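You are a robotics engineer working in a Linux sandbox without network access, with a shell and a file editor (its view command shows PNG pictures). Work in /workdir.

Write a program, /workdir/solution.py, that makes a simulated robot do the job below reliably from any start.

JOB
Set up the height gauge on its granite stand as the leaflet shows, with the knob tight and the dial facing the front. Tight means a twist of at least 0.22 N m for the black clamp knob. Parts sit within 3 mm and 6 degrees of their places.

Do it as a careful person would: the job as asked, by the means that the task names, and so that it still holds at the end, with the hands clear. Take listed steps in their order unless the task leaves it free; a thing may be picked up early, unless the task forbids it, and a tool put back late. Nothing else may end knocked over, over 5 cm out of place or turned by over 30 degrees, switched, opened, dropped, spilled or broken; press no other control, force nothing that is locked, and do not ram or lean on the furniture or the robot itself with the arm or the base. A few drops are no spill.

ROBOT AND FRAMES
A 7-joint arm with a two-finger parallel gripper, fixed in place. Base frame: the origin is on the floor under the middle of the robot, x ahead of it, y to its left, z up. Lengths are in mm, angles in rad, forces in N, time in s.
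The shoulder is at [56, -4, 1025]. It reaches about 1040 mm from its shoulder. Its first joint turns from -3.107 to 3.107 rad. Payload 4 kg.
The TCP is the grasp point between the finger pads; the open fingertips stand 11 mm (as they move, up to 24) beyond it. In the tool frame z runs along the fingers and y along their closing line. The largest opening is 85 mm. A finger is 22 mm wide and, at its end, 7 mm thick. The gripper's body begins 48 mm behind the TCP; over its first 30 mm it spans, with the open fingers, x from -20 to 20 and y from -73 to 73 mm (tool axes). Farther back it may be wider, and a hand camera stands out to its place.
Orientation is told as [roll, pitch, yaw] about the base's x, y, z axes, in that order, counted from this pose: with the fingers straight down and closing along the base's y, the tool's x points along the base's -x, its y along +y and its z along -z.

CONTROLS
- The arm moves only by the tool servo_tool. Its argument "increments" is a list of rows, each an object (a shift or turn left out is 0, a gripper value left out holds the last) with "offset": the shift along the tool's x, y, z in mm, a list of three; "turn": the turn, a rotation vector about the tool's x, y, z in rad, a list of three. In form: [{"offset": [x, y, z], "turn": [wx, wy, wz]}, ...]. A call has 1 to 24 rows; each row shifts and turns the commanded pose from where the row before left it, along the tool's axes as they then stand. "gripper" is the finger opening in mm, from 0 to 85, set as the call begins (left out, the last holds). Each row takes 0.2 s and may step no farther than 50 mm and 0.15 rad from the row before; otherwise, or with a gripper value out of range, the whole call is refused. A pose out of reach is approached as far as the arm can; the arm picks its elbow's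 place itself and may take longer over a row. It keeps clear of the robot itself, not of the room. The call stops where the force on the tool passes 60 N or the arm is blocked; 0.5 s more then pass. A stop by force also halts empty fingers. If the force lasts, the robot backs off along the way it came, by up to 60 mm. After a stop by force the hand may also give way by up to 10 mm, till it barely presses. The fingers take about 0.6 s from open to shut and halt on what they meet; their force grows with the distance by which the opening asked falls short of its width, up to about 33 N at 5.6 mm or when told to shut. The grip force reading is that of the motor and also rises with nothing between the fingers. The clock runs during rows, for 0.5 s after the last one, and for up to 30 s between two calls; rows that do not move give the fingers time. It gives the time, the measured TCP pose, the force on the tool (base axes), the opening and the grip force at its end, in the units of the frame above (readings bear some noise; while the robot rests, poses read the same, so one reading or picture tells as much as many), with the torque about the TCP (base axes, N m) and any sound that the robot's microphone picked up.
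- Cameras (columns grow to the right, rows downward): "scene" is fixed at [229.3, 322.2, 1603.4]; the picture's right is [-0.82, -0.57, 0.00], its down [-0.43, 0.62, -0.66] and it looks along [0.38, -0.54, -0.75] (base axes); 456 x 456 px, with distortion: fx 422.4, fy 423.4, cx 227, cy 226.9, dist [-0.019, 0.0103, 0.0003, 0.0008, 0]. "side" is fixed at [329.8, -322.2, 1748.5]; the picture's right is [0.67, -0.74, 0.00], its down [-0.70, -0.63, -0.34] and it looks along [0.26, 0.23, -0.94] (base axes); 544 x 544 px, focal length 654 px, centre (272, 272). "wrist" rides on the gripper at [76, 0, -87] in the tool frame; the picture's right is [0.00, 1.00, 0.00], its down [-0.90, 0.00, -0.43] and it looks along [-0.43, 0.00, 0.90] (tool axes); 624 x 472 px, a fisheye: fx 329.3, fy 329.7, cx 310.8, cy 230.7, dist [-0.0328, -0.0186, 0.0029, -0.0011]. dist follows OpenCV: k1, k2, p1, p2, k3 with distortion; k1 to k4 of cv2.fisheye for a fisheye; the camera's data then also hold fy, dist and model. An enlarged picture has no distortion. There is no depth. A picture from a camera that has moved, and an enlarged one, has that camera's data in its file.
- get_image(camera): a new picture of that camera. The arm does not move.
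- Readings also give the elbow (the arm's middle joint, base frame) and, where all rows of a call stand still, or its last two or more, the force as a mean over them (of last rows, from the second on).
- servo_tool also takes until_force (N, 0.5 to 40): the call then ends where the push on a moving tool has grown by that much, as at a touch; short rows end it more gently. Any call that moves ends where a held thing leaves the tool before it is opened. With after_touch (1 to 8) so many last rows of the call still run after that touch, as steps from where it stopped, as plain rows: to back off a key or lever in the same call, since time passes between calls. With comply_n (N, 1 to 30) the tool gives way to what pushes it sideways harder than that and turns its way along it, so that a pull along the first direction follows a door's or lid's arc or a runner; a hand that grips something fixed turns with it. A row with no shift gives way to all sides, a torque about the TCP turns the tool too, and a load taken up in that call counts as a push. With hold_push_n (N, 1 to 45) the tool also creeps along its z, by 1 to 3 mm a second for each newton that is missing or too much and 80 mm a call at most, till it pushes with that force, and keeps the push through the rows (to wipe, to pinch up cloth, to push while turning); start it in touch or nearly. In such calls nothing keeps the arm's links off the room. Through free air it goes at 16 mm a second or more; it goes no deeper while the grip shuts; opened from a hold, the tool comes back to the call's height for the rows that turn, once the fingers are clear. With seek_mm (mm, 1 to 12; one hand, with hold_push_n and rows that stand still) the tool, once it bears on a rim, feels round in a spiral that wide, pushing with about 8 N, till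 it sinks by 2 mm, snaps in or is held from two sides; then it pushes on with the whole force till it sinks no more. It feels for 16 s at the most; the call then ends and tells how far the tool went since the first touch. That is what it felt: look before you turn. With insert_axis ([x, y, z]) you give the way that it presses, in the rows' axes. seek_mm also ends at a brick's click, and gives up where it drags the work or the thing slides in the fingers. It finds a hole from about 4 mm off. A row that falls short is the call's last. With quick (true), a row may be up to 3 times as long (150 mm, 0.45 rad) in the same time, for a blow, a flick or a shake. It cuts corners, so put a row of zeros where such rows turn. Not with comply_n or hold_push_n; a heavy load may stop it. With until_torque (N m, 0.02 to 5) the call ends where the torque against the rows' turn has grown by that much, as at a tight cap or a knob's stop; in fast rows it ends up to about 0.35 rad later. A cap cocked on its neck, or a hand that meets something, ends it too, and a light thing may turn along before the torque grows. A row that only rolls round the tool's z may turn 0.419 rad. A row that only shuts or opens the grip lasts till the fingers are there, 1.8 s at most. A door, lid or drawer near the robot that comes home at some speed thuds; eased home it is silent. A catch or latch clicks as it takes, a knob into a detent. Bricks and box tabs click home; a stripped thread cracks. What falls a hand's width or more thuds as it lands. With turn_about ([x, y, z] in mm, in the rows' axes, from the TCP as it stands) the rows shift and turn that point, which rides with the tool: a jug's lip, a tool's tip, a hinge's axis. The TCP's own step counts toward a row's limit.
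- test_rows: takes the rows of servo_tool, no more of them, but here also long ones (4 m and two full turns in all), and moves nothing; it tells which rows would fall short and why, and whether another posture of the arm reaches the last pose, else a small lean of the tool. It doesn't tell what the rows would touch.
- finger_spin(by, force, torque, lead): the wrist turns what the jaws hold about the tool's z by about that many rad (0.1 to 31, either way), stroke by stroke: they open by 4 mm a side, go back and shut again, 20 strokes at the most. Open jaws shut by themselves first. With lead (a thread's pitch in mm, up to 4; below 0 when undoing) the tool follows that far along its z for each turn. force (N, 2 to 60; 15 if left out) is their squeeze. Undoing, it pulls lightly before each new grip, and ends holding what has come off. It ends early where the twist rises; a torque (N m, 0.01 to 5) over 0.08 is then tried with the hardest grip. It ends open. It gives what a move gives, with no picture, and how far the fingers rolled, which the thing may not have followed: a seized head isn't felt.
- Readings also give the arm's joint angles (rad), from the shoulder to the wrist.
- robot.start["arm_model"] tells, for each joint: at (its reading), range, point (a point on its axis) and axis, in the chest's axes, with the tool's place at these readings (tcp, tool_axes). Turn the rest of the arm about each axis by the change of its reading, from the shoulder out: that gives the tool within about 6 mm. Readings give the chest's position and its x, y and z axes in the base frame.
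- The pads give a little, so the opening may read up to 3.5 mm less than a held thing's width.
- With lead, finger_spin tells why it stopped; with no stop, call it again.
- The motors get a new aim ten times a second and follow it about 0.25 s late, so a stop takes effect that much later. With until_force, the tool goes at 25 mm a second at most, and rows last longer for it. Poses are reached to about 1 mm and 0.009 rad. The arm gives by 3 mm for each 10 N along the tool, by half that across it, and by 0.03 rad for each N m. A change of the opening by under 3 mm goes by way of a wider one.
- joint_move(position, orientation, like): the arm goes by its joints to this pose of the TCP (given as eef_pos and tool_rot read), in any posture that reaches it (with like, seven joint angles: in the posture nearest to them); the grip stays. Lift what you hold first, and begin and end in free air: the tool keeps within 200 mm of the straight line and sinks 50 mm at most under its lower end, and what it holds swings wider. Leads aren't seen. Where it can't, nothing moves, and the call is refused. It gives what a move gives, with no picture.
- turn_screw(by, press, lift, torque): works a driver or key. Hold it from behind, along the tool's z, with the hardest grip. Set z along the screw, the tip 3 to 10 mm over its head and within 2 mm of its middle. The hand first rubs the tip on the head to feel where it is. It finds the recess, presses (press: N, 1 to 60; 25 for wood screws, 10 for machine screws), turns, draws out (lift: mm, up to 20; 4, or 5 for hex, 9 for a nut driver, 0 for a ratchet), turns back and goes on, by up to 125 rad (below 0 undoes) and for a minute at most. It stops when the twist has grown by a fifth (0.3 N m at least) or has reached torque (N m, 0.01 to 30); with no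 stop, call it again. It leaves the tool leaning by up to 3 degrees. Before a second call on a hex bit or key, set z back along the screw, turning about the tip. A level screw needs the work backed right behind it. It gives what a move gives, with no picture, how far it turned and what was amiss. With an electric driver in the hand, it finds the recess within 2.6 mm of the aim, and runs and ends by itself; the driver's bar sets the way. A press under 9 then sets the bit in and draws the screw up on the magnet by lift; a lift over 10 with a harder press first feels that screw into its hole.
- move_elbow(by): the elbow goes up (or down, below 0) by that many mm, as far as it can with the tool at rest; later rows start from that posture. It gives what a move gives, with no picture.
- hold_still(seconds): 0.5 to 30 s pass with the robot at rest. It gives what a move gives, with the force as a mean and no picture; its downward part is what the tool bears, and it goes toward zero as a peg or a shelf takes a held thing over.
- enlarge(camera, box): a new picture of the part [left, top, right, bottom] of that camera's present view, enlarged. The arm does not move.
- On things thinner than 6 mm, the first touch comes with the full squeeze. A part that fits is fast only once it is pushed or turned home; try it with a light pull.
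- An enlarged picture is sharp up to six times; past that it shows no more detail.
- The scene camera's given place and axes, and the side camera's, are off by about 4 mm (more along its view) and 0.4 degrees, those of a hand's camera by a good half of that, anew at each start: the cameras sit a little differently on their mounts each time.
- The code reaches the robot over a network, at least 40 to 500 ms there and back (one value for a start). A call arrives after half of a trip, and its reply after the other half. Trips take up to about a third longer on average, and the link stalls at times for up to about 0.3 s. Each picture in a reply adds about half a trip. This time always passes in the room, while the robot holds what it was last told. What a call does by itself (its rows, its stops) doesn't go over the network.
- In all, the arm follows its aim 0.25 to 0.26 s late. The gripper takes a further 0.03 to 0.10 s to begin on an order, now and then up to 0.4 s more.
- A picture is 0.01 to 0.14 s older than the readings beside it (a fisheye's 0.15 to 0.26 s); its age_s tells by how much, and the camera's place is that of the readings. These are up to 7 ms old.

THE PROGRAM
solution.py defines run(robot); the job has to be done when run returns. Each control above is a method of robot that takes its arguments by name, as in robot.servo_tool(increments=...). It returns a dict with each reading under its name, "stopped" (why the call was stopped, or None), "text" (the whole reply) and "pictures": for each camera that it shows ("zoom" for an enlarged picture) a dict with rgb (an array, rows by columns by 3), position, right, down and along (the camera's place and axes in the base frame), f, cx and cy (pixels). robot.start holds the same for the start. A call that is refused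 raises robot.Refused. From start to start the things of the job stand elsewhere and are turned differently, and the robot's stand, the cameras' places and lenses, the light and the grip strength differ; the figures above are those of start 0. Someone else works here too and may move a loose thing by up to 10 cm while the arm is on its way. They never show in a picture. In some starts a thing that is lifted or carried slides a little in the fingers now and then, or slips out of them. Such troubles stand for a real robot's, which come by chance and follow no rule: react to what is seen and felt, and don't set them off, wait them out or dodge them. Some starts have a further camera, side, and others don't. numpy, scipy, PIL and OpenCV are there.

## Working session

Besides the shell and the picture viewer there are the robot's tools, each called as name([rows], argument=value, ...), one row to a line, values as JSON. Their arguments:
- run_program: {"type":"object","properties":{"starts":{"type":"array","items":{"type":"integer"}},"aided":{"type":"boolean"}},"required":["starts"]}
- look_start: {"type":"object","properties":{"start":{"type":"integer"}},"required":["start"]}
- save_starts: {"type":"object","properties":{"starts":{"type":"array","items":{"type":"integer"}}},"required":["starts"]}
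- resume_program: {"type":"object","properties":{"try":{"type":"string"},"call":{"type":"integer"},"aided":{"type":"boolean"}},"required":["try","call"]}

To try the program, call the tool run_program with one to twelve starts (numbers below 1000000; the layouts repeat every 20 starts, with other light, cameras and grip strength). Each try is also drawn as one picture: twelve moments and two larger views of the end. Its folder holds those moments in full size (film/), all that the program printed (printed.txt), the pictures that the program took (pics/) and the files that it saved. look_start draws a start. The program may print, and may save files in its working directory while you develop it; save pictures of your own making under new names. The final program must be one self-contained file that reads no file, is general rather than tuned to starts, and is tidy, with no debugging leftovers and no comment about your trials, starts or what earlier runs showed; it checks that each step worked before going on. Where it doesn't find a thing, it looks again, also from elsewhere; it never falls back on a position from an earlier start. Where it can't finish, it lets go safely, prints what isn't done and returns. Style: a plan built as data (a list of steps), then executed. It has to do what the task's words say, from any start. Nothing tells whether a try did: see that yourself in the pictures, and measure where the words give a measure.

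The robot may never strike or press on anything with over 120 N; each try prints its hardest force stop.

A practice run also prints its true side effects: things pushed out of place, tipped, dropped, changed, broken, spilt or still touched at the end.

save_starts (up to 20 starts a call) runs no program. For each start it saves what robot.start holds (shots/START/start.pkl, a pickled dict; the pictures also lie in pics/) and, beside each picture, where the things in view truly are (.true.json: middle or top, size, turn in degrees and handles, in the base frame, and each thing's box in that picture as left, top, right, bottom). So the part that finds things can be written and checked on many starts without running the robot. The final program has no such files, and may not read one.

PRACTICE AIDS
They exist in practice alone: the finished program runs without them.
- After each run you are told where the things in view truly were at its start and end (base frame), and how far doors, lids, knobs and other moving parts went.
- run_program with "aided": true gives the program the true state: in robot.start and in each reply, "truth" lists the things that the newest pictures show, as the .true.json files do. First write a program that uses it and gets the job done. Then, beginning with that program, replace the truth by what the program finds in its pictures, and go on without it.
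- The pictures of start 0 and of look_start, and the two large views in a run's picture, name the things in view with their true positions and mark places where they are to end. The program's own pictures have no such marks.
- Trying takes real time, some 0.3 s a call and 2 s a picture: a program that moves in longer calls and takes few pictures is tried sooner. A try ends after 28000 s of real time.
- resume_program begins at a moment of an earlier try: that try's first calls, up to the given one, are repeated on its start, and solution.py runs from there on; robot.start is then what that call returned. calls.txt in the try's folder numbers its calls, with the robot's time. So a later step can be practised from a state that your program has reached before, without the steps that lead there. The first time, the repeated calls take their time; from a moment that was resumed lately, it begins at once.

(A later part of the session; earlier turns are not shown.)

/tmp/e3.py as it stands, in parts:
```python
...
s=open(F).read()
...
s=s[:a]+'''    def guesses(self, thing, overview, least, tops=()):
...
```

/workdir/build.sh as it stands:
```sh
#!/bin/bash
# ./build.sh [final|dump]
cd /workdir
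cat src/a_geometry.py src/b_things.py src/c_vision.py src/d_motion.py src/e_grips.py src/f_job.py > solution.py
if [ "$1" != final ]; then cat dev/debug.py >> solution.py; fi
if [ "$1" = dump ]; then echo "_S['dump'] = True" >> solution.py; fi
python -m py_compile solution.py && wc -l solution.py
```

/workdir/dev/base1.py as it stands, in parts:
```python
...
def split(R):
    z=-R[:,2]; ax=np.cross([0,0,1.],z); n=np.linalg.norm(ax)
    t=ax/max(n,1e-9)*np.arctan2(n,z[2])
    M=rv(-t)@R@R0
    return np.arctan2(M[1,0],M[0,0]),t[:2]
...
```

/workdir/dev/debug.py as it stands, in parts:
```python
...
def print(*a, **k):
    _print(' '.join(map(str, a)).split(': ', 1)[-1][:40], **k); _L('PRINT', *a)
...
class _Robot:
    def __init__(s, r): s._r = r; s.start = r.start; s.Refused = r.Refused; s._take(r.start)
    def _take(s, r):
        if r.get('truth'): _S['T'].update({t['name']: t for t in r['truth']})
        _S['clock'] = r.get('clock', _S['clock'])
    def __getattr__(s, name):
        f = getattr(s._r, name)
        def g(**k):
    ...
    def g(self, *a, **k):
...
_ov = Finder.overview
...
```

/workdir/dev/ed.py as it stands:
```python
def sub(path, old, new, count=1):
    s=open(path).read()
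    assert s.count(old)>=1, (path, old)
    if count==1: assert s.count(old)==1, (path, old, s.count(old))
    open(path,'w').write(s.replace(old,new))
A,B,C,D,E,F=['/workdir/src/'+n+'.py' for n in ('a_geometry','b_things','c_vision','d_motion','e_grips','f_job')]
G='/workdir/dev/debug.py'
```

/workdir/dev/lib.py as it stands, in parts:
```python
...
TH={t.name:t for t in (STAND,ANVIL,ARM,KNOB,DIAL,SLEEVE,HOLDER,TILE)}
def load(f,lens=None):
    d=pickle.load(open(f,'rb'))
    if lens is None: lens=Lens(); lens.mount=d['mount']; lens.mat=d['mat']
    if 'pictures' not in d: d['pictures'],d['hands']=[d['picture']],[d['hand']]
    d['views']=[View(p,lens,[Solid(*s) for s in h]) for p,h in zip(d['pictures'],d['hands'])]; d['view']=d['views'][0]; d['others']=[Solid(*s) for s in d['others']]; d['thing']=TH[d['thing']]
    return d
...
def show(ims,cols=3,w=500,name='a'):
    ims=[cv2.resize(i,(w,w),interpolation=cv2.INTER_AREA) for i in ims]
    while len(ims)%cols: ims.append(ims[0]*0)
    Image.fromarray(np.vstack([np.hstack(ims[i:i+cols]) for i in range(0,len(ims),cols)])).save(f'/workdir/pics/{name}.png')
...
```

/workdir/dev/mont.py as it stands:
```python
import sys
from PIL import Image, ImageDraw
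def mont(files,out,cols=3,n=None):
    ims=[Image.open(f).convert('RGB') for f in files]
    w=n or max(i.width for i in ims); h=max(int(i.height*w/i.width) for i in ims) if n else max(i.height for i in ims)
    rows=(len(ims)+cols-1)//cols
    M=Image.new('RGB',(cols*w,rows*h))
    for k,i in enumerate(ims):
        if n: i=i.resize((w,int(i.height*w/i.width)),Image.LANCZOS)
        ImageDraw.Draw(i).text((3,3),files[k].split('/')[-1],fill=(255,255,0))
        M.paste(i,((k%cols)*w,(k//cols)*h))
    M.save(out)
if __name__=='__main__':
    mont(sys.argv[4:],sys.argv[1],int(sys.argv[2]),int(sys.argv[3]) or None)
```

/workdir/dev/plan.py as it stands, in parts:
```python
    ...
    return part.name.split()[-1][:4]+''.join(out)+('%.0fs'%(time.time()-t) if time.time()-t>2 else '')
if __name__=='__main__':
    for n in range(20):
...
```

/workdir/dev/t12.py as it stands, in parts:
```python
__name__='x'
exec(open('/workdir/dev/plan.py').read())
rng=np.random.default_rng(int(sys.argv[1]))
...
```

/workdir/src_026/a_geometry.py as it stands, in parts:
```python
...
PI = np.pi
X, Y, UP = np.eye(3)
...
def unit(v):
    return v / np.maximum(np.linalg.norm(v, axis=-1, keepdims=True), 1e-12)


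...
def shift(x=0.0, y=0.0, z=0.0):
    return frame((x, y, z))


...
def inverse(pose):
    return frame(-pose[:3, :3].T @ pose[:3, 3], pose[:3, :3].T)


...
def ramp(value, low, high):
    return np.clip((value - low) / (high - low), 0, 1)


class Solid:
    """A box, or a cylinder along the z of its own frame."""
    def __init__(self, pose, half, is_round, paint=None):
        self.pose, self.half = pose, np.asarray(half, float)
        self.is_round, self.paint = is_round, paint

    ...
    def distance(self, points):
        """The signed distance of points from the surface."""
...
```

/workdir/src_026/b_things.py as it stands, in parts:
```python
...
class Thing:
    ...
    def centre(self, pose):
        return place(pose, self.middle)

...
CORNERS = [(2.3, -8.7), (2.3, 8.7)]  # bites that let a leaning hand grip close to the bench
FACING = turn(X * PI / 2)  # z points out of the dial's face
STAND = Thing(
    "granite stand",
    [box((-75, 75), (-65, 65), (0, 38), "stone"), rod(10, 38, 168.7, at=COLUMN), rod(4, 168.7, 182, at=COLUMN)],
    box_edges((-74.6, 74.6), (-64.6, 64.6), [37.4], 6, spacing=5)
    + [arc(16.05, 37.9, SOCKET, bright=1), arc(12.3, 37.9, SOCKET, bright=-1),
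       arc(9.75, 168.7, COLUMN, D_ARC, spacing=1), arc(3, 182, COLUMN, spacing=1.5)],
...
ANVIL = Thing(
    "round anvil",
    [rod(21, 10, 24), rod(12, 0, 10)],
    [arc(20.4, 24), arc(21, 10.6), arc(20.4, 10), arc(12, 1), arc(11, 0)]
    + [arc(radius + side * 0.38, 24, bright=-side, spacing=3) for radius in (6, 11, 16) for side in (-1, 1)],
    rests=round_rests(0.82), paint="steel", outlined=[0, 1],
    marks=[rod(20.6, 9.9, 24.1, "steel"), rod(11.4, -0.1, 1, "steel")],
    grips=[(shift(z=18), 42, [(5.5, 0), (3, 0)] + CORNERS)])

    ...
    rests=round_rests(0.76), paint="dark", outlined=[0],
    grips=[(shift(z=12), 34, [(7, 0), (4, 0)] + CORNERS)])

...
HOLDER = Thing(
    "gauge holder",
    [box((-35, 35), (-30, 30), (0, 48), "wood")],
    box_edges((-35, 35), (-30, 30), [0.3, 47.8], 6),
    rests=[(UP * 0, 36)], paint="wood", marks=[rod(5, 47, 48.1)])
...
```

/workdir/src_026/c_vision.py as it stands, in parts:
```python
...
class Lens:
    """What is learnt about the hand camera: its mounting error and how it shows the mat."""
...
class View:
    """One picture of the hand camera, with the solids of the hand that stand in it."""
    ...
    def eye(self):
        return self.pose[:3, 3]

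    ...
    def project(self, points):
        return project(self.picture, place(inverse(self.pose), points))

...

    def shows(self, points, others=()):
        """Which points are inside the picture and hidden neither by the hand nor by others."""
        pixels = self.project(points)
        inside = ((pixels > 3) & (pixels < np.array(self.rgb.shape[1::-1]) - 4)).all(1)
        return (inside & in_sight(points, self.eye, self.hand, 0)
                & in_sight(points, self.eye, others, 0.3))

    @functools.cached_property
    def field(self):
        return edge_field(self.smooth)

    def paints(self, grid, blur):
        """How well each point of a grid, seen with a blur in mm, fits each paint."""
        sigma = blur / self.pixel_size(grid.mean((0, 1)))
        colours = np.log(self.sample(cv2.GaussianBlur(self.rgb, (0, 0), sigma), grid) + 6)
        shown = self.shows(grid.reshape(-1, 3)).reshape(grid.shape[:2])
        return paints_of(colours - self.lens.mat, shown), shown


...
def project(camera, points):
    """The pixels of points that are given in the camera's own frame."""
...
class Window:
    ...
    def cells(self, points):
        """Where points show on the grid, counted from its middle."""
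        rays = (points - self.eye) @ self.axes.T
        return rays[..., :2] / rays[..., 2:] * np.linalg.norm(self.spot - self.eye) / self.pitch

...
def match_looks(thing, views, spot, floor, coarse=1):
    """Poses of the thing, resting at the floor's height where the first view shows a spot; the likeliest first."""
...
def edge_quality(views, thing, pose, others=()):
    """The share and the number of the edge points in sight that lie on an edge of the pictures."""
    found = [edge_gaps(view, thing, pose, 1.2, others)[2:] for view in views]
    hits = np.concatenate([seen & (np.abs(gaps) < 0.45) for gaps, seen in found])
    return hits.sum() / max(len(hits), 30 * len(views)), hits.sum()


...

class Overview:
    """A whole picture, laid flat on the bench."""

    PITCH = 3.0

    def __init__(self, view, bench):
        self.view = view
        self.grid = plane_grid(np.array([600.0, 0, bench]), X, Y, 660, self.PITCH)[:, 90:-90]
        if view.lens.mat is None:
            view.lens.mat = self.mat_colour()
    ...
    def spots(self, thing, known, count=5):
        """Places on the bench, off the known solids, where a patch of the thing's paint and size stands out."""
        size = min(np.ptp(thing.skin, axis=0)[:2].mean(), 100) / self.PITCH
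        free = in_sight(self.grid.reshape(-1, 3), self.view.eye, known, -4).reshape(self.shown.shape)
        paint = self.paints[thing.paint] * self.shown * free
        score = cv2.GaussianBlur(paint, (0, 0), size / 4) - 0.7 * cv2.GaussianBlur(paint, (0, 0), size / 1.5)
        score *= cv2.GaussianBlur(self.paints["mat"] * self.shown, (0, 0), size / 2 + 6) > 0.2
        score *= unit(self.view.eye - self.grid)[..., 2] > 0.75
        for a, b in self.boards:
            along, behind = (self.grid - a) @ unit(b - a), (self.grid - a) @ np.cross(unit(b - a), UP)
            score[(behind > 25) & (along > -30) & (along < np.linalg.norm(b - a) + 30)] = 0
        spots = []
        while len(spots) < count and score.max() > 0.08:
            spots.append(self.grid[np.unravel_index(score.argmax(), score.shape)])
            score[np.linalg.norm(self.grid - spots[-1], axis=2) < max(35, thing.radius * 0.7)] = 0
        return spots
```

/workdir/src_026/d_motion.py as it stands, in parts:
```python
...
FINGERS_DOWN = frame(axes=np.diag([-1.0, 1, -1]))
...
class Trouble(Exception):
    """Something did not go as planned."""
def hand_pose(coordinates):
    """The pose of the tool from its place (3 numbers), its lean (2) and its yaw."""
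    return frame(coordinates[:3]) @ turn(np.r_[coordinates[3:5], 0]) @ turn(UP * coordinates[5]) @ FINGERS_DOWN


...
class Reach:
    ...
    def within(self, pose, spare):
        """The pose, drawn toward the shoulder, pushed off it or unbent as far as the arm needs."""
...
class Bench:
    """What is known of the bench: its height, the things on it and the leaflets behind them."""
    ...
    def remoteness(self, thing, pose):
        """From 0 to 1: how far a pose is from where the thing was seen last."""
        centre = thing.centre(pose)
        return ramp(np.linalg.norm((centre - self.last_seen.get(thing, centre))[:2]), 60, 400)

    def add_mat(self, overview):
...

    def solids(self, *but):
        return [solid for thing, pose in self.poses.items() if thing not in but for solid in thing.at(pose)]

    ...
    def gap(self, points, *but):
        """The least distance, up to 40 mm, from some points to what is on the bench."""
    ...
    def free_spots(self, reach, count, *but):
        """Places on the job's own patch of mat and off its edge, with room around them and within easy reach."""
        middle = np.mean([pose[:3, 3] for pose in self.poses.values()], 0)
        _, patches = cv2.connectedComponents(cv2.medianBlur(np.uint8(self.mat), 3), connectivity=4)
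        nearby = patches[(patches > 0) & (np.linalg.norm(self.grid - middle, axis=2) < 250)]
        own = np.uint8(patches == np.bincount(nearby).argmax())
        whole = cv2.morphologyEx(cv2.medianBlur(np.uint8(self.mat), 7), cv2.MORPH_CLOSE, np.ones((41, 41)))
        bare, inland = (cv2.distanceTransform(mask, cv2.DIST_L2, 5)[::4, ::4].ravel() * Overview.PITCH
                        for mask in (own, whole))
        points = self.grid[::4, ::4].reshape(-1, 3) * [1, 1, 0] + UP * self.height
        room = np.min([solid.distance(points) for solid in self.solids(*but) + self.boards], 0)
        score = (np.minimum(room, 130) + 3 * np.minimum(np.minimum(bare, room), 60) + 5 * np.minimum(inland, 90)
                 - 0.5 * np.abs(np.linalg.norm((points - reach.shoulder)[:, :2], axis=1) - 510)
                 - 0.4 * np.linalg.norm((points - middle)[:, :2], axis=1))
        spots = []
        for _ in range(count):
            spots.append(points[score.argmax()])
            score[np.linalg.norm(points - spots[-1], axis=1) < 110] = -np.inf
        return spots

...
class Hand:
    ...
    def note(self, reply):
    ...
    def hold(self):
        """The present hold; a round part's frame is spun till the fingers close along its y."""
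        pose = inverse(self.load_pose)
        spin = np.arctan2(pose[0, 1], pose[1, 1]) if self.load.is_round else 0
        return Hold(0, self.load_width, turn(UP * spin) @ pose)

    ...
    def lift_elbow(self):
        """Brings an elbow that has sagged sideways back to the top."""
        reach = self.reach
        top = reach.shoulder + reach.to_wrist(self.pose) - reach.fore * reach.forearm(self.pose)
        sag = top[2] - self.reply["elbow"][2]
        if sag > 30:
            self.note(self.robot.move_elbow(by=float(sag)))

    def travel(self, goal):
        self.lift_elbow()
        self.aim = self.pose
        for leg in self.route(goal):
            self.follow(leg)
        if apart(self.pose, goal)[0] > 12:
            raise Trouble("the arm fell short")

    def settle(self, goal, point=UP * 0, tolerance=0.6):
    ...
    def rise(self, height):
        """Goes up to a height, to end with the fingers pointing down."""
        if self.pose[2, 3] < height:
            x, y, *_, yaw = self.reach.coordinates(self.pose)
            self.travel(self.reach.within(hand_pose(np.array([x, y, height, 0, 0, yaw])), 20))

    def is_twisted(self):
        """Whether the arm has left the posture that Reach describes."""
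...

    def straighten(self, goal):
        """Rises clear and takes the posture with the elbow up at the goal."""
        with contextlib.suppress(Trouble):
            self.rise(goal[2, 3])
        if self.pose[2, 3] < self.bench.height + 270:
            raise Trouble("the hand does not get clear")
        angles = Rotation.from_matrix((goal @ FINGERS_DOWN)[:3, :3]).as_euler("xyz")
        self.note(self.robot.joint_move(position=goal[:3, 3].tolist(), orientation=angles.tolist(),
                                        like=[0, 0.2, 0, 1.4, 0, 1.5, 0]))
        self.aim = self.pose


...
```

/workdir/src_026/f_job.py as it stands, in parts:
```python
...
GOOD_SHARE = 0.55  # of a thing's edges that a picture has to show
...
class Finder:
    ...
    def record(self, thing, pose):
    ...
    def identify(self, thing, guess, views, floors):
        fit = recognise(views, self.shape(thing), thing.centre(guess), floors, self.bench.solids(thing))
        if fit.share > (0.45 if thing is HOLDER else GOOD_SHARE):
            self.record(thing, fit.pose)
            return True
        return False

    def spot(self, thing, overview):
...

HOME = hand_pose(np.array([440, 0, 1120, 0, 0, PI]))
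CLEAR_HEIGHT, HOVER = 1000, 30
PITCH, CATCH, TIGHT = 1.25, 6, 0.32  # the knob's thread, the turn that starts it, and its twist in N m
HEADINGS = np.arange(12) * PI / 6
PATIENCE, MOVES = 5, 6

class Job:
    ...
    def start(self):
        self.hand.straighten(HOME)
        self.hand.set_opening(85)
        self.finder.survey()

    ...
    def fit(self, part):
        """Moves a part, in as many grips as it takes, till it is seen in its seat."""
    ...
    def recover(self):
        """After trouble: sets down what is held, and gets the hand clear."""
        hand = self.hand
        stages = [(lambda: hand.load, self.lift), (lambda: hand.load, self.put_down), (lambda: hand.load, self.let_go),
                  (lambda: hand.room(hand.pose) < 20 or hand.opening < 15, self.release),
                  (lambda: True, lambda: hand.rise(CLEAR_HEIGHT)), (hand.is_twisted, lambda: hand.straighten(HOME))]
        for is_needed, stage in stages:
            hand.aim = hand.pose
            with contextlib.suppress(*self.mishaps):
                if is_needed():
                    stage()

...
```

View /workdir/pics/a.png

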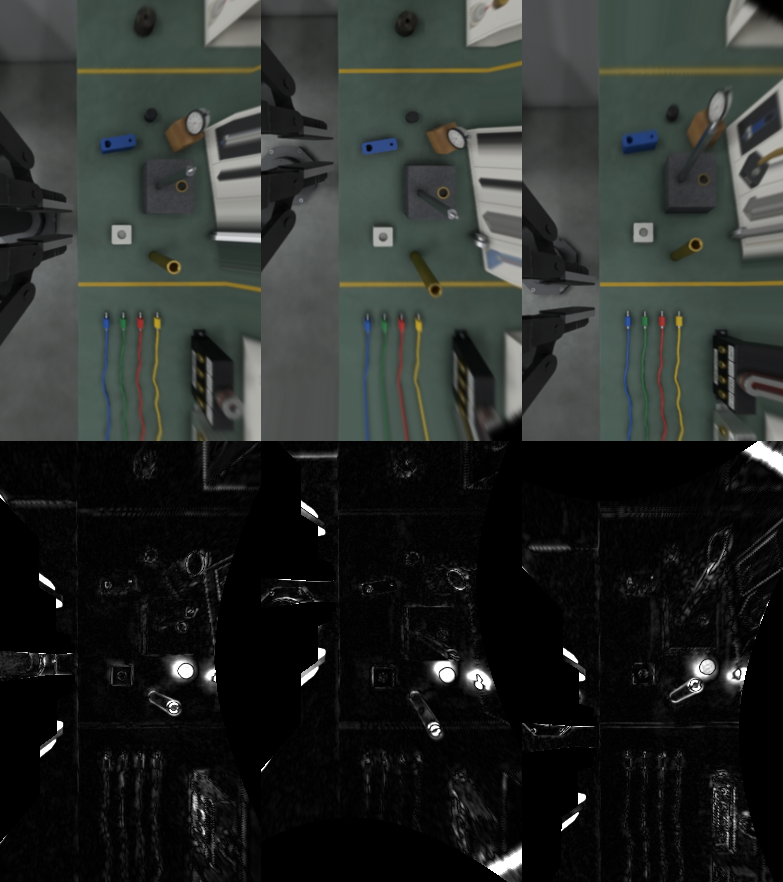

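```bash
cd /workdir && cat dev/plan.py | head -40; cat > /tmp/t.py <<'EOF'
exec(open('/workdir/dev/lib.py').read())
run=sys.argv[1]; c=np.array([845,45,761.])
ims=[]
for f in sorted(glob.glob(run+'/f*_ov.pkl'))[:8]:
    d=pickle.load(open(f,'rb')); lens=Lens(); lens.mount=d['mount']; lens.mat=d['mat']
    view=View(d['picture'],lens,[Solid(*s) for s in d['hand']]); ov=Overview(view,d['height'])
    class H: pass
    h=H(); h.bench=Bench(d['height']); h.bench.poses.update({TH[n]:p for n,p in d['poses'].items()}); h.bench.last_seen.update({TH[n]:p for n,p in d['last'].items()})
    sp=ov.spots(ANVIL,h.bench.solids()); g=match_looks(ANVIL,[view],c,740,2)[0]
    print(f[-11:],view.eye.round(),view.shows(c[None]),[s[:2].round().tolist() for s in sp],'true: %.2f %.2f'%(g.merit,g.colour),g.kind,len(ov.boards))
    px=view.project(c).astype(int); im=np.pad(view.picture['rgb'],((260,260),(260,260),(0,0))); ims.append(im[px[1]+210:px[1]+310,px[0]+210:px[0]+310])
show(ims,4,250)
EOF
python /tmp/t.py runs/026_start113
```

```text
exec(open('/workdir/dev/lib.py').read())
import json
NAMES={STAND:'granite gauge stand',ANVIL:'round anvil',ARM:'blue gauge arm',KNOB:'black clamp knob',DIAL:'dial gauge',SLEEVE:'brass height sleeve',HOLDER:'gauge holder',TILE:'anvil holder'}
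class Fake:
    class Refused(Exception): pass
    def __init__(s,n): s.start=pickle.load(open(f'/workdir/shots/{n}/start.pkl','rb'))
def truth(s):
    T={}
    for f in glob.glob(f'/workdir/shots/{s}/pics/*.true.json'):
        d=json.load(open(f))
        for t in (d if isinstance(d,list) else d.get('things',d)): T[t['name']]=t
    return T
def make(n):
    job=Job(Fake(n)); T=truth(n); b=job.bench
    for th,name in NAMES.items():
        t=T.get(name)
        if not t: continue
        R=turn(UP*np.radians(t['yaw']))
        if t['tilt']>45: R=R@turn(X*PI/2)
        p=frame(np.array(t['centre'])-th.centre(R))@R
        b.poses[th]=p if th is DIAL else th.on(p,740)
    if HOLDER not in b.poses and n!=12: b.poses[HOLDER]=frame(b.poses[DIAL][:3,3]*[1,1,0]+UP*740)
    t=T.get('leaflet') or dict(centre=[b.poses[STAND][0,3]+290,b.poses[STAND][1,3],0])
    cands=[t for t in T.values() if 'leaflet' in t['name']]
    x,y=t['centre'][:2]; x=max(x-60,max(p[0,3] for p in b.poses.values())+60)
    b.add_board(np.array([x,y-210,740.]),np.array([x,y+210,740.]))
    b.grid=plane_grid(np.array([600.0,0,740]),X,Y,660,3.0)[:,90:-90]
    c=b.poses[STAND][:3,3]
    b.mat=(np.abs(b.grid[...,1]-c[1])<300)&(b.grid[...,0]>c[0]-250)&(b.grid[...,0]<x)
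    job.hand.opening=85; b.poses.setdefault(ARM, frame(c+[0,200,0]))
    return job
def chain(job,part):
    out=[]; t=time.time()
    try:
        for _ in range(6):
            m=job.plan_move(part); g=m.start.pose@m.hold.pose; put=m.end.effort(next(i for i,h in enumerate(holds_of(part)) if h.cost==m.hold.cost and h.width==m.hold.width and m.start.efforts.get(i,(0,None))[1] is m.hold.pose))[1]; e=m.end.pose@put
            out.append('[c%.0f w%d l%d>%d %s]'%(m.cost,m.hold.width,np.degrees(np.arccos(-g[2,2].clip(-1,1))),np.degrees(np.arccos(-e[2,2].clip(-1,1))),'t%d'%np.degrees(np.arccos(m.end.pose[2,2].clip(-1,1))) if m.end.heading is None else 'seat%d'%np.degrees(m.end.heading)))
            job.poses[part]=m.end.afterwards.pose
            if m.end.heading==0: break
    except Trouble as e: out.append('FAIL')
f060_ov.pkl [ 652.   42. 1195.] [ True] [[849.0, -171.0], [903.0, 138.0], [864.0, -72.0], [834.0, -261.0], [840.0, -210.0]] true: 1.04 0.76 3 3
f078_ov.pkl [ 471.   -3. 1197.] [False] [[420.0, 120.0], [849.0, -141.0], [420.0, 156.0], [408.0, -105.0], [420.0, 192.0]] true: 1.04 0.83 3 3
f094_ov.pkl [ 470. -225. 1197.] [ True] [[843.0, -195.0], [408.0, -327.0], [411.0, -198.0], [408.0, -84.0], [846.0, -159.0]] true: 1.06 0.61 3 3
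f110_ov.pkl [ 467.  217. 1197.] [ True] [[420.0, 219.0], [420.0, 336.0], [408.0, 84.0], [408.0, 369.0], [420.0, 402.0]] true: 1.14 0.91 3 2
f128_ov.pkl [ 647. -225. 1175.] [ True] [[852.0, -153.0], [429.0, -66.0], [840.0, -549.0], [837.0, -258.0], [861.0, -72.0]] true: 1.05 0.68 2 3
f145_ov.pkl [ 647.  170. 1174.] [ True] [[948.0, 354.0], [423.0, 453.0], [861.0, -87.0], [846.0, -156.0], [900.0, 132.0]] true: 1.11 0.75 3 3
f163_ov.pkl [ 423. -125. 1160.] [False] [[420.0, -12.0], [423.0, 204.0], [423.0, 24.0], [423.0, 84.0], [420.0, 168.0]] true: 0.45 0.45 0 0
f181_ov.pkl [ 422.  176. 1160.] [False] [[420.0, 180.0], [420.0, 483.0], [420.0, 216.0], [420.0, 399.0], [420.0, 282.0]] true: 0.45 0.45 2 0
```

View /workdir/pics/a.png

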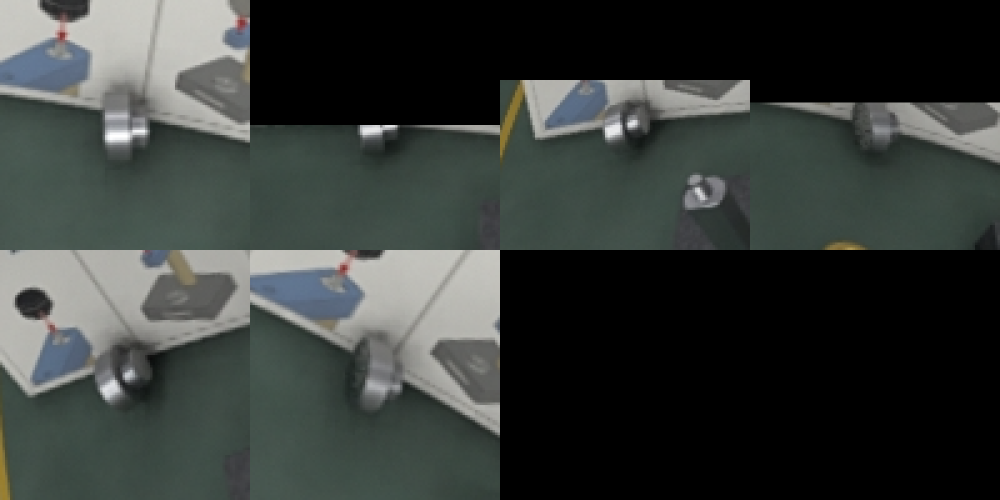

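```bash
cd /workdir && cat > /tmp/e4.py <<'EOF'
exec(open('/workdir/dev/ed.py').read())
# spots: only within the mat's outline
sub(C, '''        paint = self.paints[thing.paint] * self.shown * free
        score = cv2.GaussianBlur(paint, (0, 0), size / 4) - 0.7 * cv2.GaussianBlur(paint, (0, 0), size / 1.5)
        score *= cv2.GaussianBlur(self.paints["mat"] * self.shown, (0, 0), size / 2 + 6) > 0.2
        score *= unit(self.view.eye - self.grid)[..., 2] > 0.75
        for a, b in self.boards:
            along, behind = (self.grid - a) @ unit(b - a), (self.grid - a) @ np.cross(unit(b - a), UP)
            score[(behind > 25) & (along > -30) & (along < np.linalg.norm(b - a) + 30)] = 0
''', '''        paint = self.paints[thing.paint] * self.shown * free * filled(self.mat, int(size + 8))
        score = cv2.GaussianBlur(paint, (0, 0), size / 4) - 0.7 * cv2.GaussianBlur(paint, (0, 0), size / 1.5)
        score *= unit(self.view.eye - self.grid)[..., 2] > 0.75
''')
sub(C, '''class Overview:
''', '''def filled(mask, radius):
    """A mask without its specks, and with its gaps and notches closed up to a radius in cells."""
    return cv2.morphologyEx(cv2.medianBlur(np.uint8(mask), 7), cv2.MORPH_CLOSE, np.ones((2 * radius + 1,) * 2))


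class Overview:
''')
sub(D, '''        whole = cv2.morphologyEx(cv2.medianBlur(np.uint8(self.mat), 7), cv2.MORPH_CLOSE, np.ones((41, 41)))
        bare, inland = (cv2.distanceTransform(mask, cv2.DIST_L2, 5)[::4, ::4].ravel() * Overview.PITCH
                        for mask in (own, whole))''', '''        bare, inland = (cv2.distanceTransform(mask, cv2.DIST_L2, 5)[::4, ::4].ravel() * Overview.PITCH
                        for mask in (own, filled(self.mat, 20)))''')
EOF
python /tmp/e4.py; python /tmp/t.py runs/026_start113;  timeout 550 python dev/t23.py runs/025_start* runs/020_start* runs/026_start* runs/019_start* runs/022_start* | grep rank
```

```text
f060_ov.pkl [ 652.   42. 1195.] [ True] [[849.0, 48.0], [828.0, -264.0], [990.0, 159.0], [828.0, -228.0], [801.0, 414.0]] true: 1.04 0.76 3 3
f078_ov.pkl [ 471.   -3. 1197.] [False] [[828.0, -189.0], [579.0, 282.0], [528.0, 282.0], [681.0, 282.0], [630.0, 282.0]] true: 1.04 0.83 3 3
f094_ov.pkl [ 470. -225. 1197.] [ True] [[834.0, -198.0], [837.0, -162.0], [441.0, 144.0], [441.0, 105.0]] true: 1.06 0.61 3 3
f110_ov.pkl [ 467.  217. 1197.] [ True] [[789.0, 459.0], [789.0, 423.0], [789.0, 387.0], [630.0, 279.0], [525.0, 279.0]] true: 1.14 0.91 3 2
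f128_ov.pkl [ 647. -225. 1175.] [ True] [[852.0, 72.0], [828.0, -255.0], [990.0, -297.0], [831.0, -219.0], [954.0, -297.0]] true: 1.05 0.68 2 3
f145_ov.pkl [ 647.  170. 1174.] [ True] [[948.0, 354.0], [948.0, 390.0], [840.0, 501.0], [849.0, 36.0], [894.0, 141.0]] true: 1.11 0.75 3 3
f163_ov.pkl [ 423. -125. 1160.] [False] [] true: 0.45 0.45 0 0
f181_ov.pkl [ 422.  176. 1160.] [False] [[528.0, 279.0], [579.0, 279.0], [438.0, 75.0]] true: 0.45 0.45 2 0
/022_start92 blue arm rank 1 of 2
```

```bash
cd /workdir && cat > /tmp/e5.py <<'EOF'
exec(open('/workdir/dev/ed.py').read())
# printed parts
sub(F, '''        if fit.share > (0.45 if thing is HOLDER else GOOD_SHARE):
            self.record(thing, fit.pose)
            return True
        return False
''', '''        if fit.share < (0.45 if thing is HOLDER else GOOD_SHARE) or self.bench.is_printed(thing.centre(fit.pose)):
            return False
        self.record(thing, fit.pose)
        return True
''')
sub(D, '''    def solids(self, *but):''', '''    def is_printed(self, point):
        """Whether what is seen at a point is only a picture on a leaflet."""
        return any(board.distance(point[None])[0] < 3 for board in self.boards)

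    def solids(self, *but):''')
# face-to-face grips
sub(B, '''    grips=[(shift(z=18), 42, [(5.5, 0), (3, 0)] + CORNERS)])''', '''    grips=[(shift(z=18), 42, [(5.5, 0), (3, 0)] + CORNERS), (shift(z=12) @ FACING, 24, [(9, 0)])])''')
sub(B, '''    grips=[(shift(z=12), 34, [(7, 0), (4, 0)] + CORNERS)])''', '''    grips=[(shift(z=12), 34, [(7, 0), (4, 0)] + CORNERS), (shift(z=11) @ FACING, 22, [(9, 0)])])''')
sub(D, '''        """The present hold; a round part's frame is spun till the fingers close along its y."""
        pose = inverse(self.load_pose)
        spin = np.arctan2(pose[0, 1], pose[1, 1]) if self.load.is_round else 0
''', '''        """The present hold; a round part's frame is spun till its y is the closing line or, in a grip
        from face to face, the tool's x."""
        pose = inverse(self.load_pose)
        spin = np.arctan2(*pose[:2, 1 if abs(pose[2, 1]) < 0.7 else 0]) if self.load.is_round else 0
''')
# untwisting
sub(D, '''    def travel(self, goal):
        self.lift_elbow()
''', '''    def travel(self, goal):
        if self.is_twisted() and not self.load:
            self.straighten()
        self.go(goal)

    def go(self, goal):
        self.lift_elbow()
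''')
sub(D, '''            self.travel(self.reach.within(hand_pose(np.array([x, y, height, 0, 0, yaw])), 20))''', '''            self.go(self.reach.within(hand_pose(np.array([x, y, height, 0, 0, yaw])), 20))''')
sub(D, '''    def straighten(self, goal):
        """Rises clear and takes the posture with the elbow up at the goal."""
        with contextlib.suppress(Trouble):
            self.rise(goal[2, 3])
        if self.pose[2, 3] < self.bench.height + 270:
            raise Trouble("the hand does not get clear")
        angles = Rotation.from_matrix((goal @ FINGERS_DOWN)[:3, :3]).as_euler("xyz")
        self.note(self.robot.joint_move(position=goal[:3, 3].tolist(), orientation=angles.tolist(),
''', '''    def straighten(self):
        """Rises clear and goes home, into the posture with the elbow up."""
        with contextlib.suppress(Trouble):
            self.rise(HOME[2, 3])
        if self.pose[2, 3] < self.bench.height + 270:
            raise Trouble("the hand does not get clear")
        angles = Rotation.from_matrix((HOME @ FINGERS_DOWN)[:3, :3]).as_euler("xyz")
        self.note(self.robot.joint_move(position=HOME[:3, 3].tolist(), orientation=angles.tolist(),
''')
sub(D, '''@functools.cache
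def hand_skin(''', '''HOME = hand_pose(np.array([440, 0, 1120, 0, 0, PI]))


@functools.cache
def hand_skin(''')
sub(F, '''HOME = hand_pose(np.array([440, 0, 1120, 0, 0, PI]))
''', '')
sub(F, 'self.hand.straighten(HOME)', 'self.hand.straighten()')
sub(F, '''(lambda: True, lambda: hand.rise(CLEAR_HEIGHT)), (hand.is_twisted, lambda: hand.straighten(HOME))]''', '''(lambda: True, lambda: hand.rise(CLEAR_HEIGHT))]''')
EOF
python /tmp/e5.py; cat dev/t12.py | head -30; cat > /tmp/t.py <<'EOF'
exec(open('/workdir/dev/plan.py').read().split("if __name__")[0].split("for n in")[0]) if 0 else None
src=open('/workdir/dev/plan.py').read(); print(src[src.index('except Trouble'):])
EOF
python /tmp/t.py
```

```text
__name__='x'
exec(open('/workdir/dev/plan.py').read())
rng=np.random.default_rng(int(sys.argv[1]))
for n in rng.choice(20,int(sys.argv[2]),replace=False):
    job=make(n); out=[]
    for part in SEATS:
        if part not in job.poses: job.poses[part]=job.finder.seat_of(part); continue
        for k,(rest,_) in enumerate(part.rests):
            if k==0 or (part is DIAL and k>3): continue
            for _ in range(200):
                c=job.poses[STAND][:3,3]+np.r_[rng.uniform(-180,60),rng.uniform(-250,250),0]
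                pose=frame(c)@turn(UP*rng.uniform(0,7))@rest
                if job.bench.room(place(raised(pose,41),part.skin),part)>39 and job.bench.room(place(raised(pose,12),part.skin),part)>11.9: break
            job.poses[part]=pose; out.append('%d:'%k+chain(job,part))
    print(n,*out,flush=True)
except Trouble as e: out.append('FAIL')
    job.poses[part]=job.finder.seat_of(part)
    return part.name.split()[-1][:4]+''.join(out)+('%.0fs'%(time.time()-t) if time.time()-t>2 else '')
if __name__=='__main__':
    for n in range(20):
        job=make(n); print(n,*[chain(job,p) for p in SEATS if p in job.poses])
```

```bash
cd /workdir && sed -n 52,60p runs/026_start113/calls.txt | cut -c1-120; ./build.sh dump; timeout 280 python dev/t12.py 1 4 | cut -c1-900
```

```text
52 121.8 s servo_tool
53 124.2 s servo_tool
54 125.8 s servo_tool
55 127.6 s servo_tool
56 130.0 s servo_tool
57 132.1 s servo_tool
58 136.8 s servo_tool
59 138.1 s hold_still
60 138.4 s get_image
2033 solution.py
14 1:anvi[c26 w42 l44>45 t89][c13 w42 l44>45 seat0]15s 2:anvi[c15 w24 l7>7 t89][c13 w42 l44>45 seat0]15s 3:anvi[c7 w42 l9>37 seat0] 1:slee[c14 w32 l22>67 seat0] 1:arm[c16 w24 l0>47 t42][c3 w34 l7>7 seat0]7s 1:knob[c25 w34 l44>45 t89][c12 w34 l22>23 t43][c9 w34 l43>0 seat0]13s 2:knob[c12 w34 l22>23 t43][c9 w34 l43>0 seat0] 3:knob[c8 w34 l28>15 t0][c5 w34 l0>0 seat0] 1:gaug[c19 w52 l0>0 t89][c15 w52 l44>45 seat270][c0 w19 l0>0 seat0]13s 2:gaug[c15 w56 l44>45 seat0] 3:gaug[c12 w19 l8>59 seat29][c1 w19 l0>0 seat0]5s
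9 1:anvi[c27 w42 l45>45 t89][c14 w42 l44>45 seat0]17s 2:anvi[c7 w42 l14>28 t46][c4 w42 l31>15 seat0]18s 3:anvi[c6 w42 l31>15 seat0] 1:slee[c14 w32 l30>60 seat0] 1:arm[c16 w24 l0>47 t42][c3 w34 l0>0 seat0]5s 1:knob[c19 w34 l44>45 t89][c7 w34 l22>23 t43][c4 w34 l43>0 seat0]12s 2:knob[c7 w34 l22>23 t43][c4 w34 l43>0 seat0] 3:knob[c4 w34 l43>0 seat0] 1:gaug[c17 w52 l30>60 seat270][c0 w19 l0>0 seat0]6s 2:gaug[c15 w56 l29>60 seat270][c0 w19 l0>0 seat0]5s 3:gaug[c7 w19 l23>45 seat0]
19 1:anvi[c28 w42 l45>45 t89][c15 w42 l37>52 seat0]18s 2:anvi[c19 w42 l37>52 seat0] 3:anvi[c4 w42 l31>15 seat0] 1:slee[c12 w32 l37>52 seat0] 1:arm[c16 w24 l0>47 t42][c3 w34 l0>0 seat0]7s 1:knob[c20 w34 l44>45 t89][c7 w34 l22>23 t43][c4 w34 l43>0 seat0]13s 2:knob[c10 w34 l14>31 t43][c4 w34 l43>0 seat0]2s 3:knob[c4 w34 l43>0 seat0] 1:gaug[c15 w52 l44>45 seat270][c0 w19 l0>0 seat0]6s 2:gaug[c12 w56 l37>52 seat270][c0 w19 l0>0 seat0]6s 3:gaug[c7 w19 l38>29 seat0]
8 1:anvi[c30 w42 l59>30 t89][c14 w42 l37>52 seat0]17s 2:anvi[c13 w42 l45>45 seat0] 3:anvi[c6 w42 l31>15 seat0] 1:slee[c12 w32 l37>52 seat0] 1:arm[c18 w24 l0>47 t42][c4 w34 l0>0 seat0]9s 1:knob[c20 w34 l44>45 t89][c7 w34 l22>23 t43][c4 w34 l43>0 seat0]21s 2:knob[c7 w34 l22>23 t43][c4 w34 l43>0 seat0]2s 3:knob[c5 w34 l1>1 t43][c4 w34 l43>0 seat0]2s 1:gaug[c21 w52 l22>67 seat90][c0 w19 l0>0 seat0]6s 2:gaug[c12 w56 l44>45 seat270][c1 w19 l0>0 seat0]6s 3:gaug[c9 w19 l30>37 seat0]
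```

resume_program(try="runs/026_start113", call=57, aided=true)

```text
start 113: the program crashed; ended at 132 s after 0 calls; force stops 0; side effects: none; picture: runs/027_start113/film.png
truly, at the start (base frame, mm): granite gauge stand middle [700.0, -95.0, 831.0], turned 90.0 degrees; round anvil middle [750.0, 27.0, 752.0], turned -52.0 degrees; brass height sleeve middle [668.0, 104.0, 794.0], turned 107.0 degrees; blue gauge arm middle [559.0, -224.0, 752.0], turned 81.0 degrees; dial gauge middle [744.0, -244.0, 801.0], turned -115.0 degrees; black clamp knob middle [656.0, -308.0, 751.0], turned 50.0 degrees; anvil holder middle [570.0, 40.0, 747.0], turned -90.0 degrees; gauge holder middle [744.0, -245.0, 764.0], turned -115.0 degrees
truly, at the end (base frame, mm): granite gauge stand middle [700.0, -95.0, 831.0], turned 90.0 degrees; round anvil middle [845.0, 45.0, 761.0], turned 7.0 degrees; brass height sleeve middle [668.0, 107.0, 794.0], turned 107.0 degrees; blue gauge arm middle [559.0, -224.0, 752.0], turned 81.0 degrees; dial gauge middle [744.0, -244.0, 801.0], turned -115.0 degrees; black clamp knob middle [656.0, -308.0, 751.0], turned 50.0 degrees; anvil holder middle [570.0, 40.0, 747.0], turned -90.0 degrees; leaflet middle [941.0, -75.0, 873.0], turned -98.0 degrees; gauge holder middle [744.0, -245.0, 764.0], turned -115.0 degrees; yellow hose plug middle [675.0, 295.0, 748.0], turned -176.0 degrees; red hose plug middle [625.0, 295.0, 748.0], turned -176.0 degrees; green hose plug middle [575.0, 295.0, 748.0], turned -176.0 degrees; blue hose plug middle [525.0, 295.0, 748.0], turned -176.0 degrees
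         ~~~~~~~~~~~~~~~~~~~~~~~^^^^^^^^^
KeyError: 'wrist'

Traceback (most recent call last):
  File "solution.py", line 2016, in run
    try: _L('END', th.name, _six(inverse(j.finder.seat_of(th)) @ j.poses[th]))
                                         ^^^^^^^^
AttributeError: 'Job' object has no attribute 'finder'
```

```bash
cd /workdir && cat > /tmp/e6.py <<'EOF'
exec(open('/workdir/dev/ed.py').read())
sub(G, '''    def __init__(s, r): s._r = r; s.start = r.start; s.Refused = r.Refused; s._take(r.start)
''', '''    def __init__(s, r):
        s._r = r; s.start = r.start; s.Refused = r.Refused; s._take(r.start)
        if 'wrist' not in s.start.get('pictures', {}):
            s.start = dict(r.start); s.start.update(r.hold_still(seconds=0.5)); s.start['pictures'] = r.get_image(camera='wrist')['pictures']
''')
EOF
python /tmp/e6.py; ./build.sh dump
```

```text
2036 solution.py
```

resume_program(try="runs/026_start113", call=57, aided=true)

```text
start 113: the program ran to its end; ended at 870 s after 217 calls; force stops 0; side effects: none; picture: runs/028_start113/film.png
truly, at the start (base frame, mm): granite gauge stand middle [700.0, -95.0, 831.0], turned 90.0 degrees; round anvil middle [750.0, 27.0, 752.0], turned -52.0 degrees; brass height sleeve middle [668.0, 104.0, 794.0], turned 107.0 degrees; blue gauge arm middle [559.0, -224.0, 752.0], turned 81.0 degrees; dial gauge middle [744.0, -244.0, 801.0], turned -115.0 degrees; black clamp knob middle [656.0, -308.0, 751.0], turned 50.0 degrees; anvil holder middle [570.0, 40.0, 747.0], turned -90.0 degrees; gauge holder middle [744.0, -245.0, 764.0], turned -115.0 degrees
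truly, at the end (base frame, mm): granite gauge stand middle [700.0, -95.0, 831.0], turned 90.0 degrees; round anvil middle [845.0, 45.0, 761.0], turned 7.0 degrees; brass height sleeve middle [668.0, 107.0, 794.0], turned 107.0 degrees; blue gauge arm middle [559.0, -224.0, 752.0], turned 81.0 degrees; dial gauge middle [744.0, -244.0, 801.0], turned -115.0 degrees; black clamp knob middle [656.0, -308.0, 751.0], turned 50.0 degrees; gauge holder middle [744.0, -245.0, 764.0], turned -115.0 degrees; anvil holder middle [570.0, 40.0, 747.0], turned -90.0 degrees; leaflet middle [941.0, -75.0, 873.0], turned -98.0 degrees
no grip brings the round anvil to its pl
no grip brings the round anvil to its pl
no grip brings the round anvil to its pl
no grip brings the round anvil to its pl
no grip brings the round anvil to its pl
put the anvil into the socket; put the s
```

```bash
cd /workdir; grep -a "recognise\|>> search\|fit \|FIT\|plan_move\|PRINT" runs/028_start113/log.txt | tr -s ' ' | cut -c1-190 | grep -a "anvil " | head -24; ls runs/028_start113/*anvil*.jpg | head
```

```text
 9 145.5 recognise anvil holder 1 share 0.84 merit 2.92 [572.47 44.98 748.32] yaw -179.4 tilt 5.6 | true [570.0, 40.0, 747.0] -90.0 0 cpu 0.3
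 12 145.5 recognise round anvil 1 share 0.26 merit 0.71 [626.2 290.02 760.91] yaw -22.4 tilt 87.8 | true [845.0, 45.0, 761.0] 7.0 90 cpu 1.0
 13 145.5 recognise round anvil 1 share 0.36 merit 1.06 [522.1 292.16 760.65] yaw -7.5 tilt 87.2 | true [845.0, 45.0, 761.0] 7.0 90 cpu 0.7
 19 170.6 recognise round anvil 1 share 0.32 merit 0.89 [ 815.83 -136.94 756.93] yaw -6.8 tilt 49.8 | true [845.0, 45.0, 761.0] 7.0 90 cpu 1.1
 20 170.6 recognise round anvil 1 share 0.36 merit 0.85 [430.34 8.49 760.87] yaw -179.9 tilt 93.6 | true [845.0, 45.0, 761.0] 7.0 90 cpu 1.5
 24 181.9 recognise round anvil 1 share 0.49 merit 1.85 [771.24 459.81 756.6 ] yaw -0.2 tilt 54.6 | true [845.0, 45.0, 761.0] 7.0 90 cpu 0.9
 25 181.9 recognise round anvil 1 share 0.24 merit 0.79 [766.74 402.73 756.76] yaw -11.2 tilt 48.1 | true [845.0, 45.0, 761.0] 7.0 90 cpu 1.0
 29 193.1 recognise round anvil 1 share 0.40 merit 1.12 [ 871.01 -273.56 760.85] yaw -110.3 tilt 90.5 | true [845.0, 45.0, 761.0] 7.0 90 cpu 0.9
 30 193.1 recognise round anvil 1 share 0.38 merit 1.14 [ 902.66 -284.14 760.91] yaw 83.4 tilt 89.5 | true [845.0, 45.0, 761.0] 7.0 90 cpu 1.0
 34 203.1 recognise round anvil 1 share 0.27 merit 0.62 [852.49 498.73 760.22] yaw -93.2 tilt 98.0 | true [845.0, 45.0, 761.0] 7.0 90 cpu 1.6
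 35 203.1 recognise round anvil 1 share 0.20 merit 0.54 [916.23 414.55 756.82] yaw -0.3 tilt 50.1 | true [845.0, 45.0, 761.0] 7.0 90 cpu 1.0
 42 219.9 recognise round anvil 1 share 0.32 merit 0.70 [572.22 294.03 760.52] yaw 8.1 tilt 88.4 | true [845.0, 45.0, 761.0] 7.0 90 cpu 0.9
 43 219.9 recognise round anvil 1 share 0.35 merit 0.74 [531.01 293.36 760.97] yaw -11.3 tilt 86.9 | true [845.0, 45.0, 761.0] 7.0 90 cpu 1.3
 69 286.1 recognise round anvil 2 share 0.57 merit 2.16 [ 738.25 -237.87 816.55] yaw 5.7 tilt 62.4 | true [845.0, 45.0, 761.0] 7.0 90 cpu 7.6
 77 314.2 recognise round anvil 2 share 0.50 merit 1.95 [ 736.98 -247.35 813.74] yaw 11.0 tilt 115.4 | true [845.0, 45.0, 761.0] 7.0 90 cpu 6.6
 88 349.6 recognise round anvil 2 share 0.47 merit 1.59 [ 736.92 -246.29 813.8 ] yaw 32.9 tilt 113.6 | true [845.0, 45.0, 761.0] 7.0 90 cpu 7.3
 96 377.3 recognise round anvil 2 share 0.58 merit 2.40 [ 734.14 -243.17 819.08] yaw -65.5 tilt 61.3 | true [845.0, 45.0, 761.0] 7.0 90 cpu 7.1
 96 377.3 !! plan_move Trouble('no grip brings the round anvil to its place')
 96 377.3 PRINT put the anvil into the socket: no grip brings the round anvil to its place
104 427.6 recognise round anvil 2 share 0.50 merit 2.02 [ 732.9 -241.24 821.81] yaw -66.3 tilt 61.3 | true [845.0, 45.0, 761.0] 7.0 90 cpu 7.1
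115 464.1 recognise round anvil 2 share 0.49 merit 1.76 [ 737.76 -243.56 814.62] yaw 33.5 tilt 113.1 | true [845.0, 45.0, 761.0] 7.0 90 cpu 6.2
123 490.5 recognise round anvil 2 share 0.56 merit 2.28 [ 733.59 -242.7 819.36] yaw -55.2 tilt 62.6 | true [845.0, 45.0, 761.0] 7.0 90 cpu 7.5
123 490.5 !! plan_move Trouble('no grip brings the round anvil to its place')
123 490.5 PRINT put the anvil into the socket: no grip brings the round anvil to its place
runs/028_start113/f012_anvil_rec.jpg
runs/028_start113/f013_anvil_rec.jpg
runs/028_start113/f019_anvil_rec.jpg
runs/028_start113/f020_anvil_rec.jpg
runs/028_start113/f024_anvil_rec.jpg
runs/028_start113/f025_anvil_rec.jpg
runs/028_start113/f029_anvil_rec.jpg
runs/028_start113/f030_anvil_rec.jpg
runs/028_start113/f034_anvil_rec.jpg
runs/028_start113/f035_anvil_rec.jpg
```

```bash
cd /workdir && grep -a "recognise\|>> search\|>> calib" runs/028_start113/log.txt | tr -s ' ' | cut -c1-170 | grep -av "round anvil [12]" | head -20; python dev/mont.py pics/a.png 3 420 runs/028_start113/f0[1-4]*gauge_rec.jpg 2>/dev/null; ls runs/028_start113/f0[0-4]*gauge_rec.jpg
```

```text
 7 145.5 recognise granite stand 1 share 0.89 merit 4.21 [701.95 -90.64 835.51] yaw 90.2 tilt 0.3 | true [700.0, -95.0, 831.0] 90.0 0 cpu 0.5
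 8 145.5 recognise gauge holder 1 share 0.81 merit 2.70 [ 747.22 -241.59 765.49] yaw -114.4 tilt 0.6 | true [744.0, -245.0, 764.0] -115.0 0 cpu 0.3
 9 145.5 recognise anvil holder 1 share 0.84 merit 2.92 [572.47 44.98 748.32] yaw -179.4 tilt 5.6 | true [570.0, 40.0, 747.0] -90.0 0 cpu 0.3
 10 145.5 recognise blue arm 1 share 1.00 merit 4.96 [ 560.92 -219.89 754.52] yaw 81.3 tilt 0.6 | true [559.0, -224.0, 752.0] 81.0 0 cpu 0.5
 11 145.5 recognise brass sleeve 1 share 0.95 merit 4.86 [671.32 111.82 796.19] yaw -0.0 tilt 0.2 | true [668.0, 107.0, 794.0] 107.0 0 cpu 0.3
 14 145.5 recognise black knob 1 share 0.69 merit 2.83 [ 659.29 -305.13 751.92] yaw -3.8 tilt 0.7 | true [656.0, -308.0, 751.0] 50.0 0 cpu 0.9
 15 145.5 recognise dial gauge 1 share 0.72 merit 2.93 [ 748.5 -242.66 802.56] yaw -113.9 tilt 1.0 | true [744.0, -244.0, 801.0] -115.0 0 cpu 4.2
 43 219.9 >> calibrate
 58 255.9 >> search round anvil
 77 314.2 >> search round anvil
104 427.6 >> search round anvil
131 540.9 >> search round anvil
168 688.3 >> search round anvil
196 805.3 >> search round anvil
runs/028_start113/f015_gauge_rec.jpg
```

```bash
cd /workdir && cat > /tmp/e7.py <<'EOF'
exec(open('/workdir/dev/ed.py').read())
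sub(F, '''        if fit.share < (0.45 if thing is HOLDER else GOOD_SHARE) or self.bench.is_printed(thing.centre(fit.pose)):
''', '''        if fit.share < (0.45 if thing is HOLDER else GOOD_SHARE) or self.bench.is_taken(thing, fit.pose):
''')
sub(D, '''    def is_printed(self, point):
        """Whether what is seen at a point is only a picture on a leaflet."""
        return any(board.distance(point[None])[0] < 3 for board in self.boards)
''', '''    def is_taken(self, thing, pose):
        """Whether what looks like the thing at a pose is another thing, or a picture on a leaflet."""
        return thing is not STAND and self.gap(thing.centre(pose)[None], thing, STAND) < 1.5
''')
sub(D, '''        """From 0 to 1: how far a pose is from where the thing was seen last."""
        centre = thing.centre(pose)
        return ramp(np.linalg.norm((centre - self.last_seen.get(thing, centre))[:2]), 60, 400)
''', '''        """From 0 to 2: how far a pose is from where the thing was seen last, and from the stand."""
        centre = thing.centre(pose)
        last, stand = self.last_seen.get(thing, centre), self.poses.get(STAND, pose)[:3, 3]
        return ramp(np.linalg.norm((centre - last)[:2]), 60, 400) + ramp(np.linalg.norm((centre - stand)[:2]), 330, 530)
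''')
EOF
python /tmp/e7.py; ./build.sh dump; timeout 550 python dev/t23.py runs/025_start* runs/020_start* runs/026_start* | grep rank
cat > /tmp/t.py <<'EOF'
exec(open('/workdir/dev/lib.py').read())
for f in glob.glob('runs/028_start113/f*anvil_exa.pkl'):
    d=load(f); c=ANVIL.centre(d['pose']); print(c.round(), '%.2f'%edge_quality(d['views'],ANVIL,d['pose'],d['others'])[0], round(min(s.distance(c[None])[0] for s in d['others'][3:]),1), end=' | ')
EOF
python /tmp/t.py
```

```text
2037 solution.py
[ 737. -240.  816.] 0.60 2.0 | [ 737. -246.  814.] 0.48 -0.1 | [ 738. -244.  815.] 0.49 0.1 | [ 734. -243.  819.] 0.58 3.5 | [ 735. -240.  819.] 0.53 3.9 | [ 734. -242.  821.] 0.57 3.9 | [ 734. -243.  819.] 0.56 4.1 | [ 737. -246.  814.] 0.47 -0.0 | [ 736. -247.  816.] 0.47 0.4 | [ 738. -238.  817.] 0.57 1.9 | [ 733. -241.  822.] 0.50 5.3 | [ 737. -246.  814.] 0.46 -0.4 | [ 737. -246.  814.] 0.47 -0.3 | [ 737. -247.  814.] 0.50 -0.7 | [ 736. -247.  815.] 0.48 -0.0 | [ 737. -238.  817.] 0.55 2.7 | [ 734. -243.  818.] 0.55 3.5 | 
```

resume_program(try="runs/026_start113", call=57, aided=true)

```text
start 113: the program ran to its end; ended at 1344 s after 415 calls; force stops 0; side effects: none; picture: runs/029_start113/film.png
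truly, at the start (base frame, mm): granite gauge stand middle [700.0, -95.0, 831.0], turned 90.0 degrees; round anvil middle [750.0, 27.0, 752.0], turned -52.0 degrees; brass height sleeve middle [668.0, 104.0, 794.0], turned 107.0 degrees; blue gauge arm middle [559.0, -224.0, 752.0], turned 81.0 degrees; dial gauge middle [744.0, -244.0, 801.0], turned -115.0 degrees; black clamp knob middle [656.0, -308.0, 751.0], turned 50.0 degrees; anvil holder middle [570.0, 40.0, 747.0], turned -90.0 degrees; gauge holder middle [744.0, -245.0, 764.0], turned -115.0 degrees
truly, at the end (base frame, mm): granite gauge stand middle [700.0, -95.0, 831.0], turned 90.0 degrees; round anvil middle [730.0, -95.0, 780.0], turned -109.0 degrees; brass height sleeve middle [665.0, -95.0, 832.0], turned 90.0 degrees; blue gauge arm middle [696.0, -94.0, 898.0], turned 91.0 degrees; dial gauge middle [730.0, -94.0, 923.0], turned 90.0 degrees; black clamp knob middle [665.0, -95.0, 921.0], turned 41.0 degrees; anvil holder middle [570.0, 40.0, 747.0], turned -90.0 degrees
The height gauge is set up.
```

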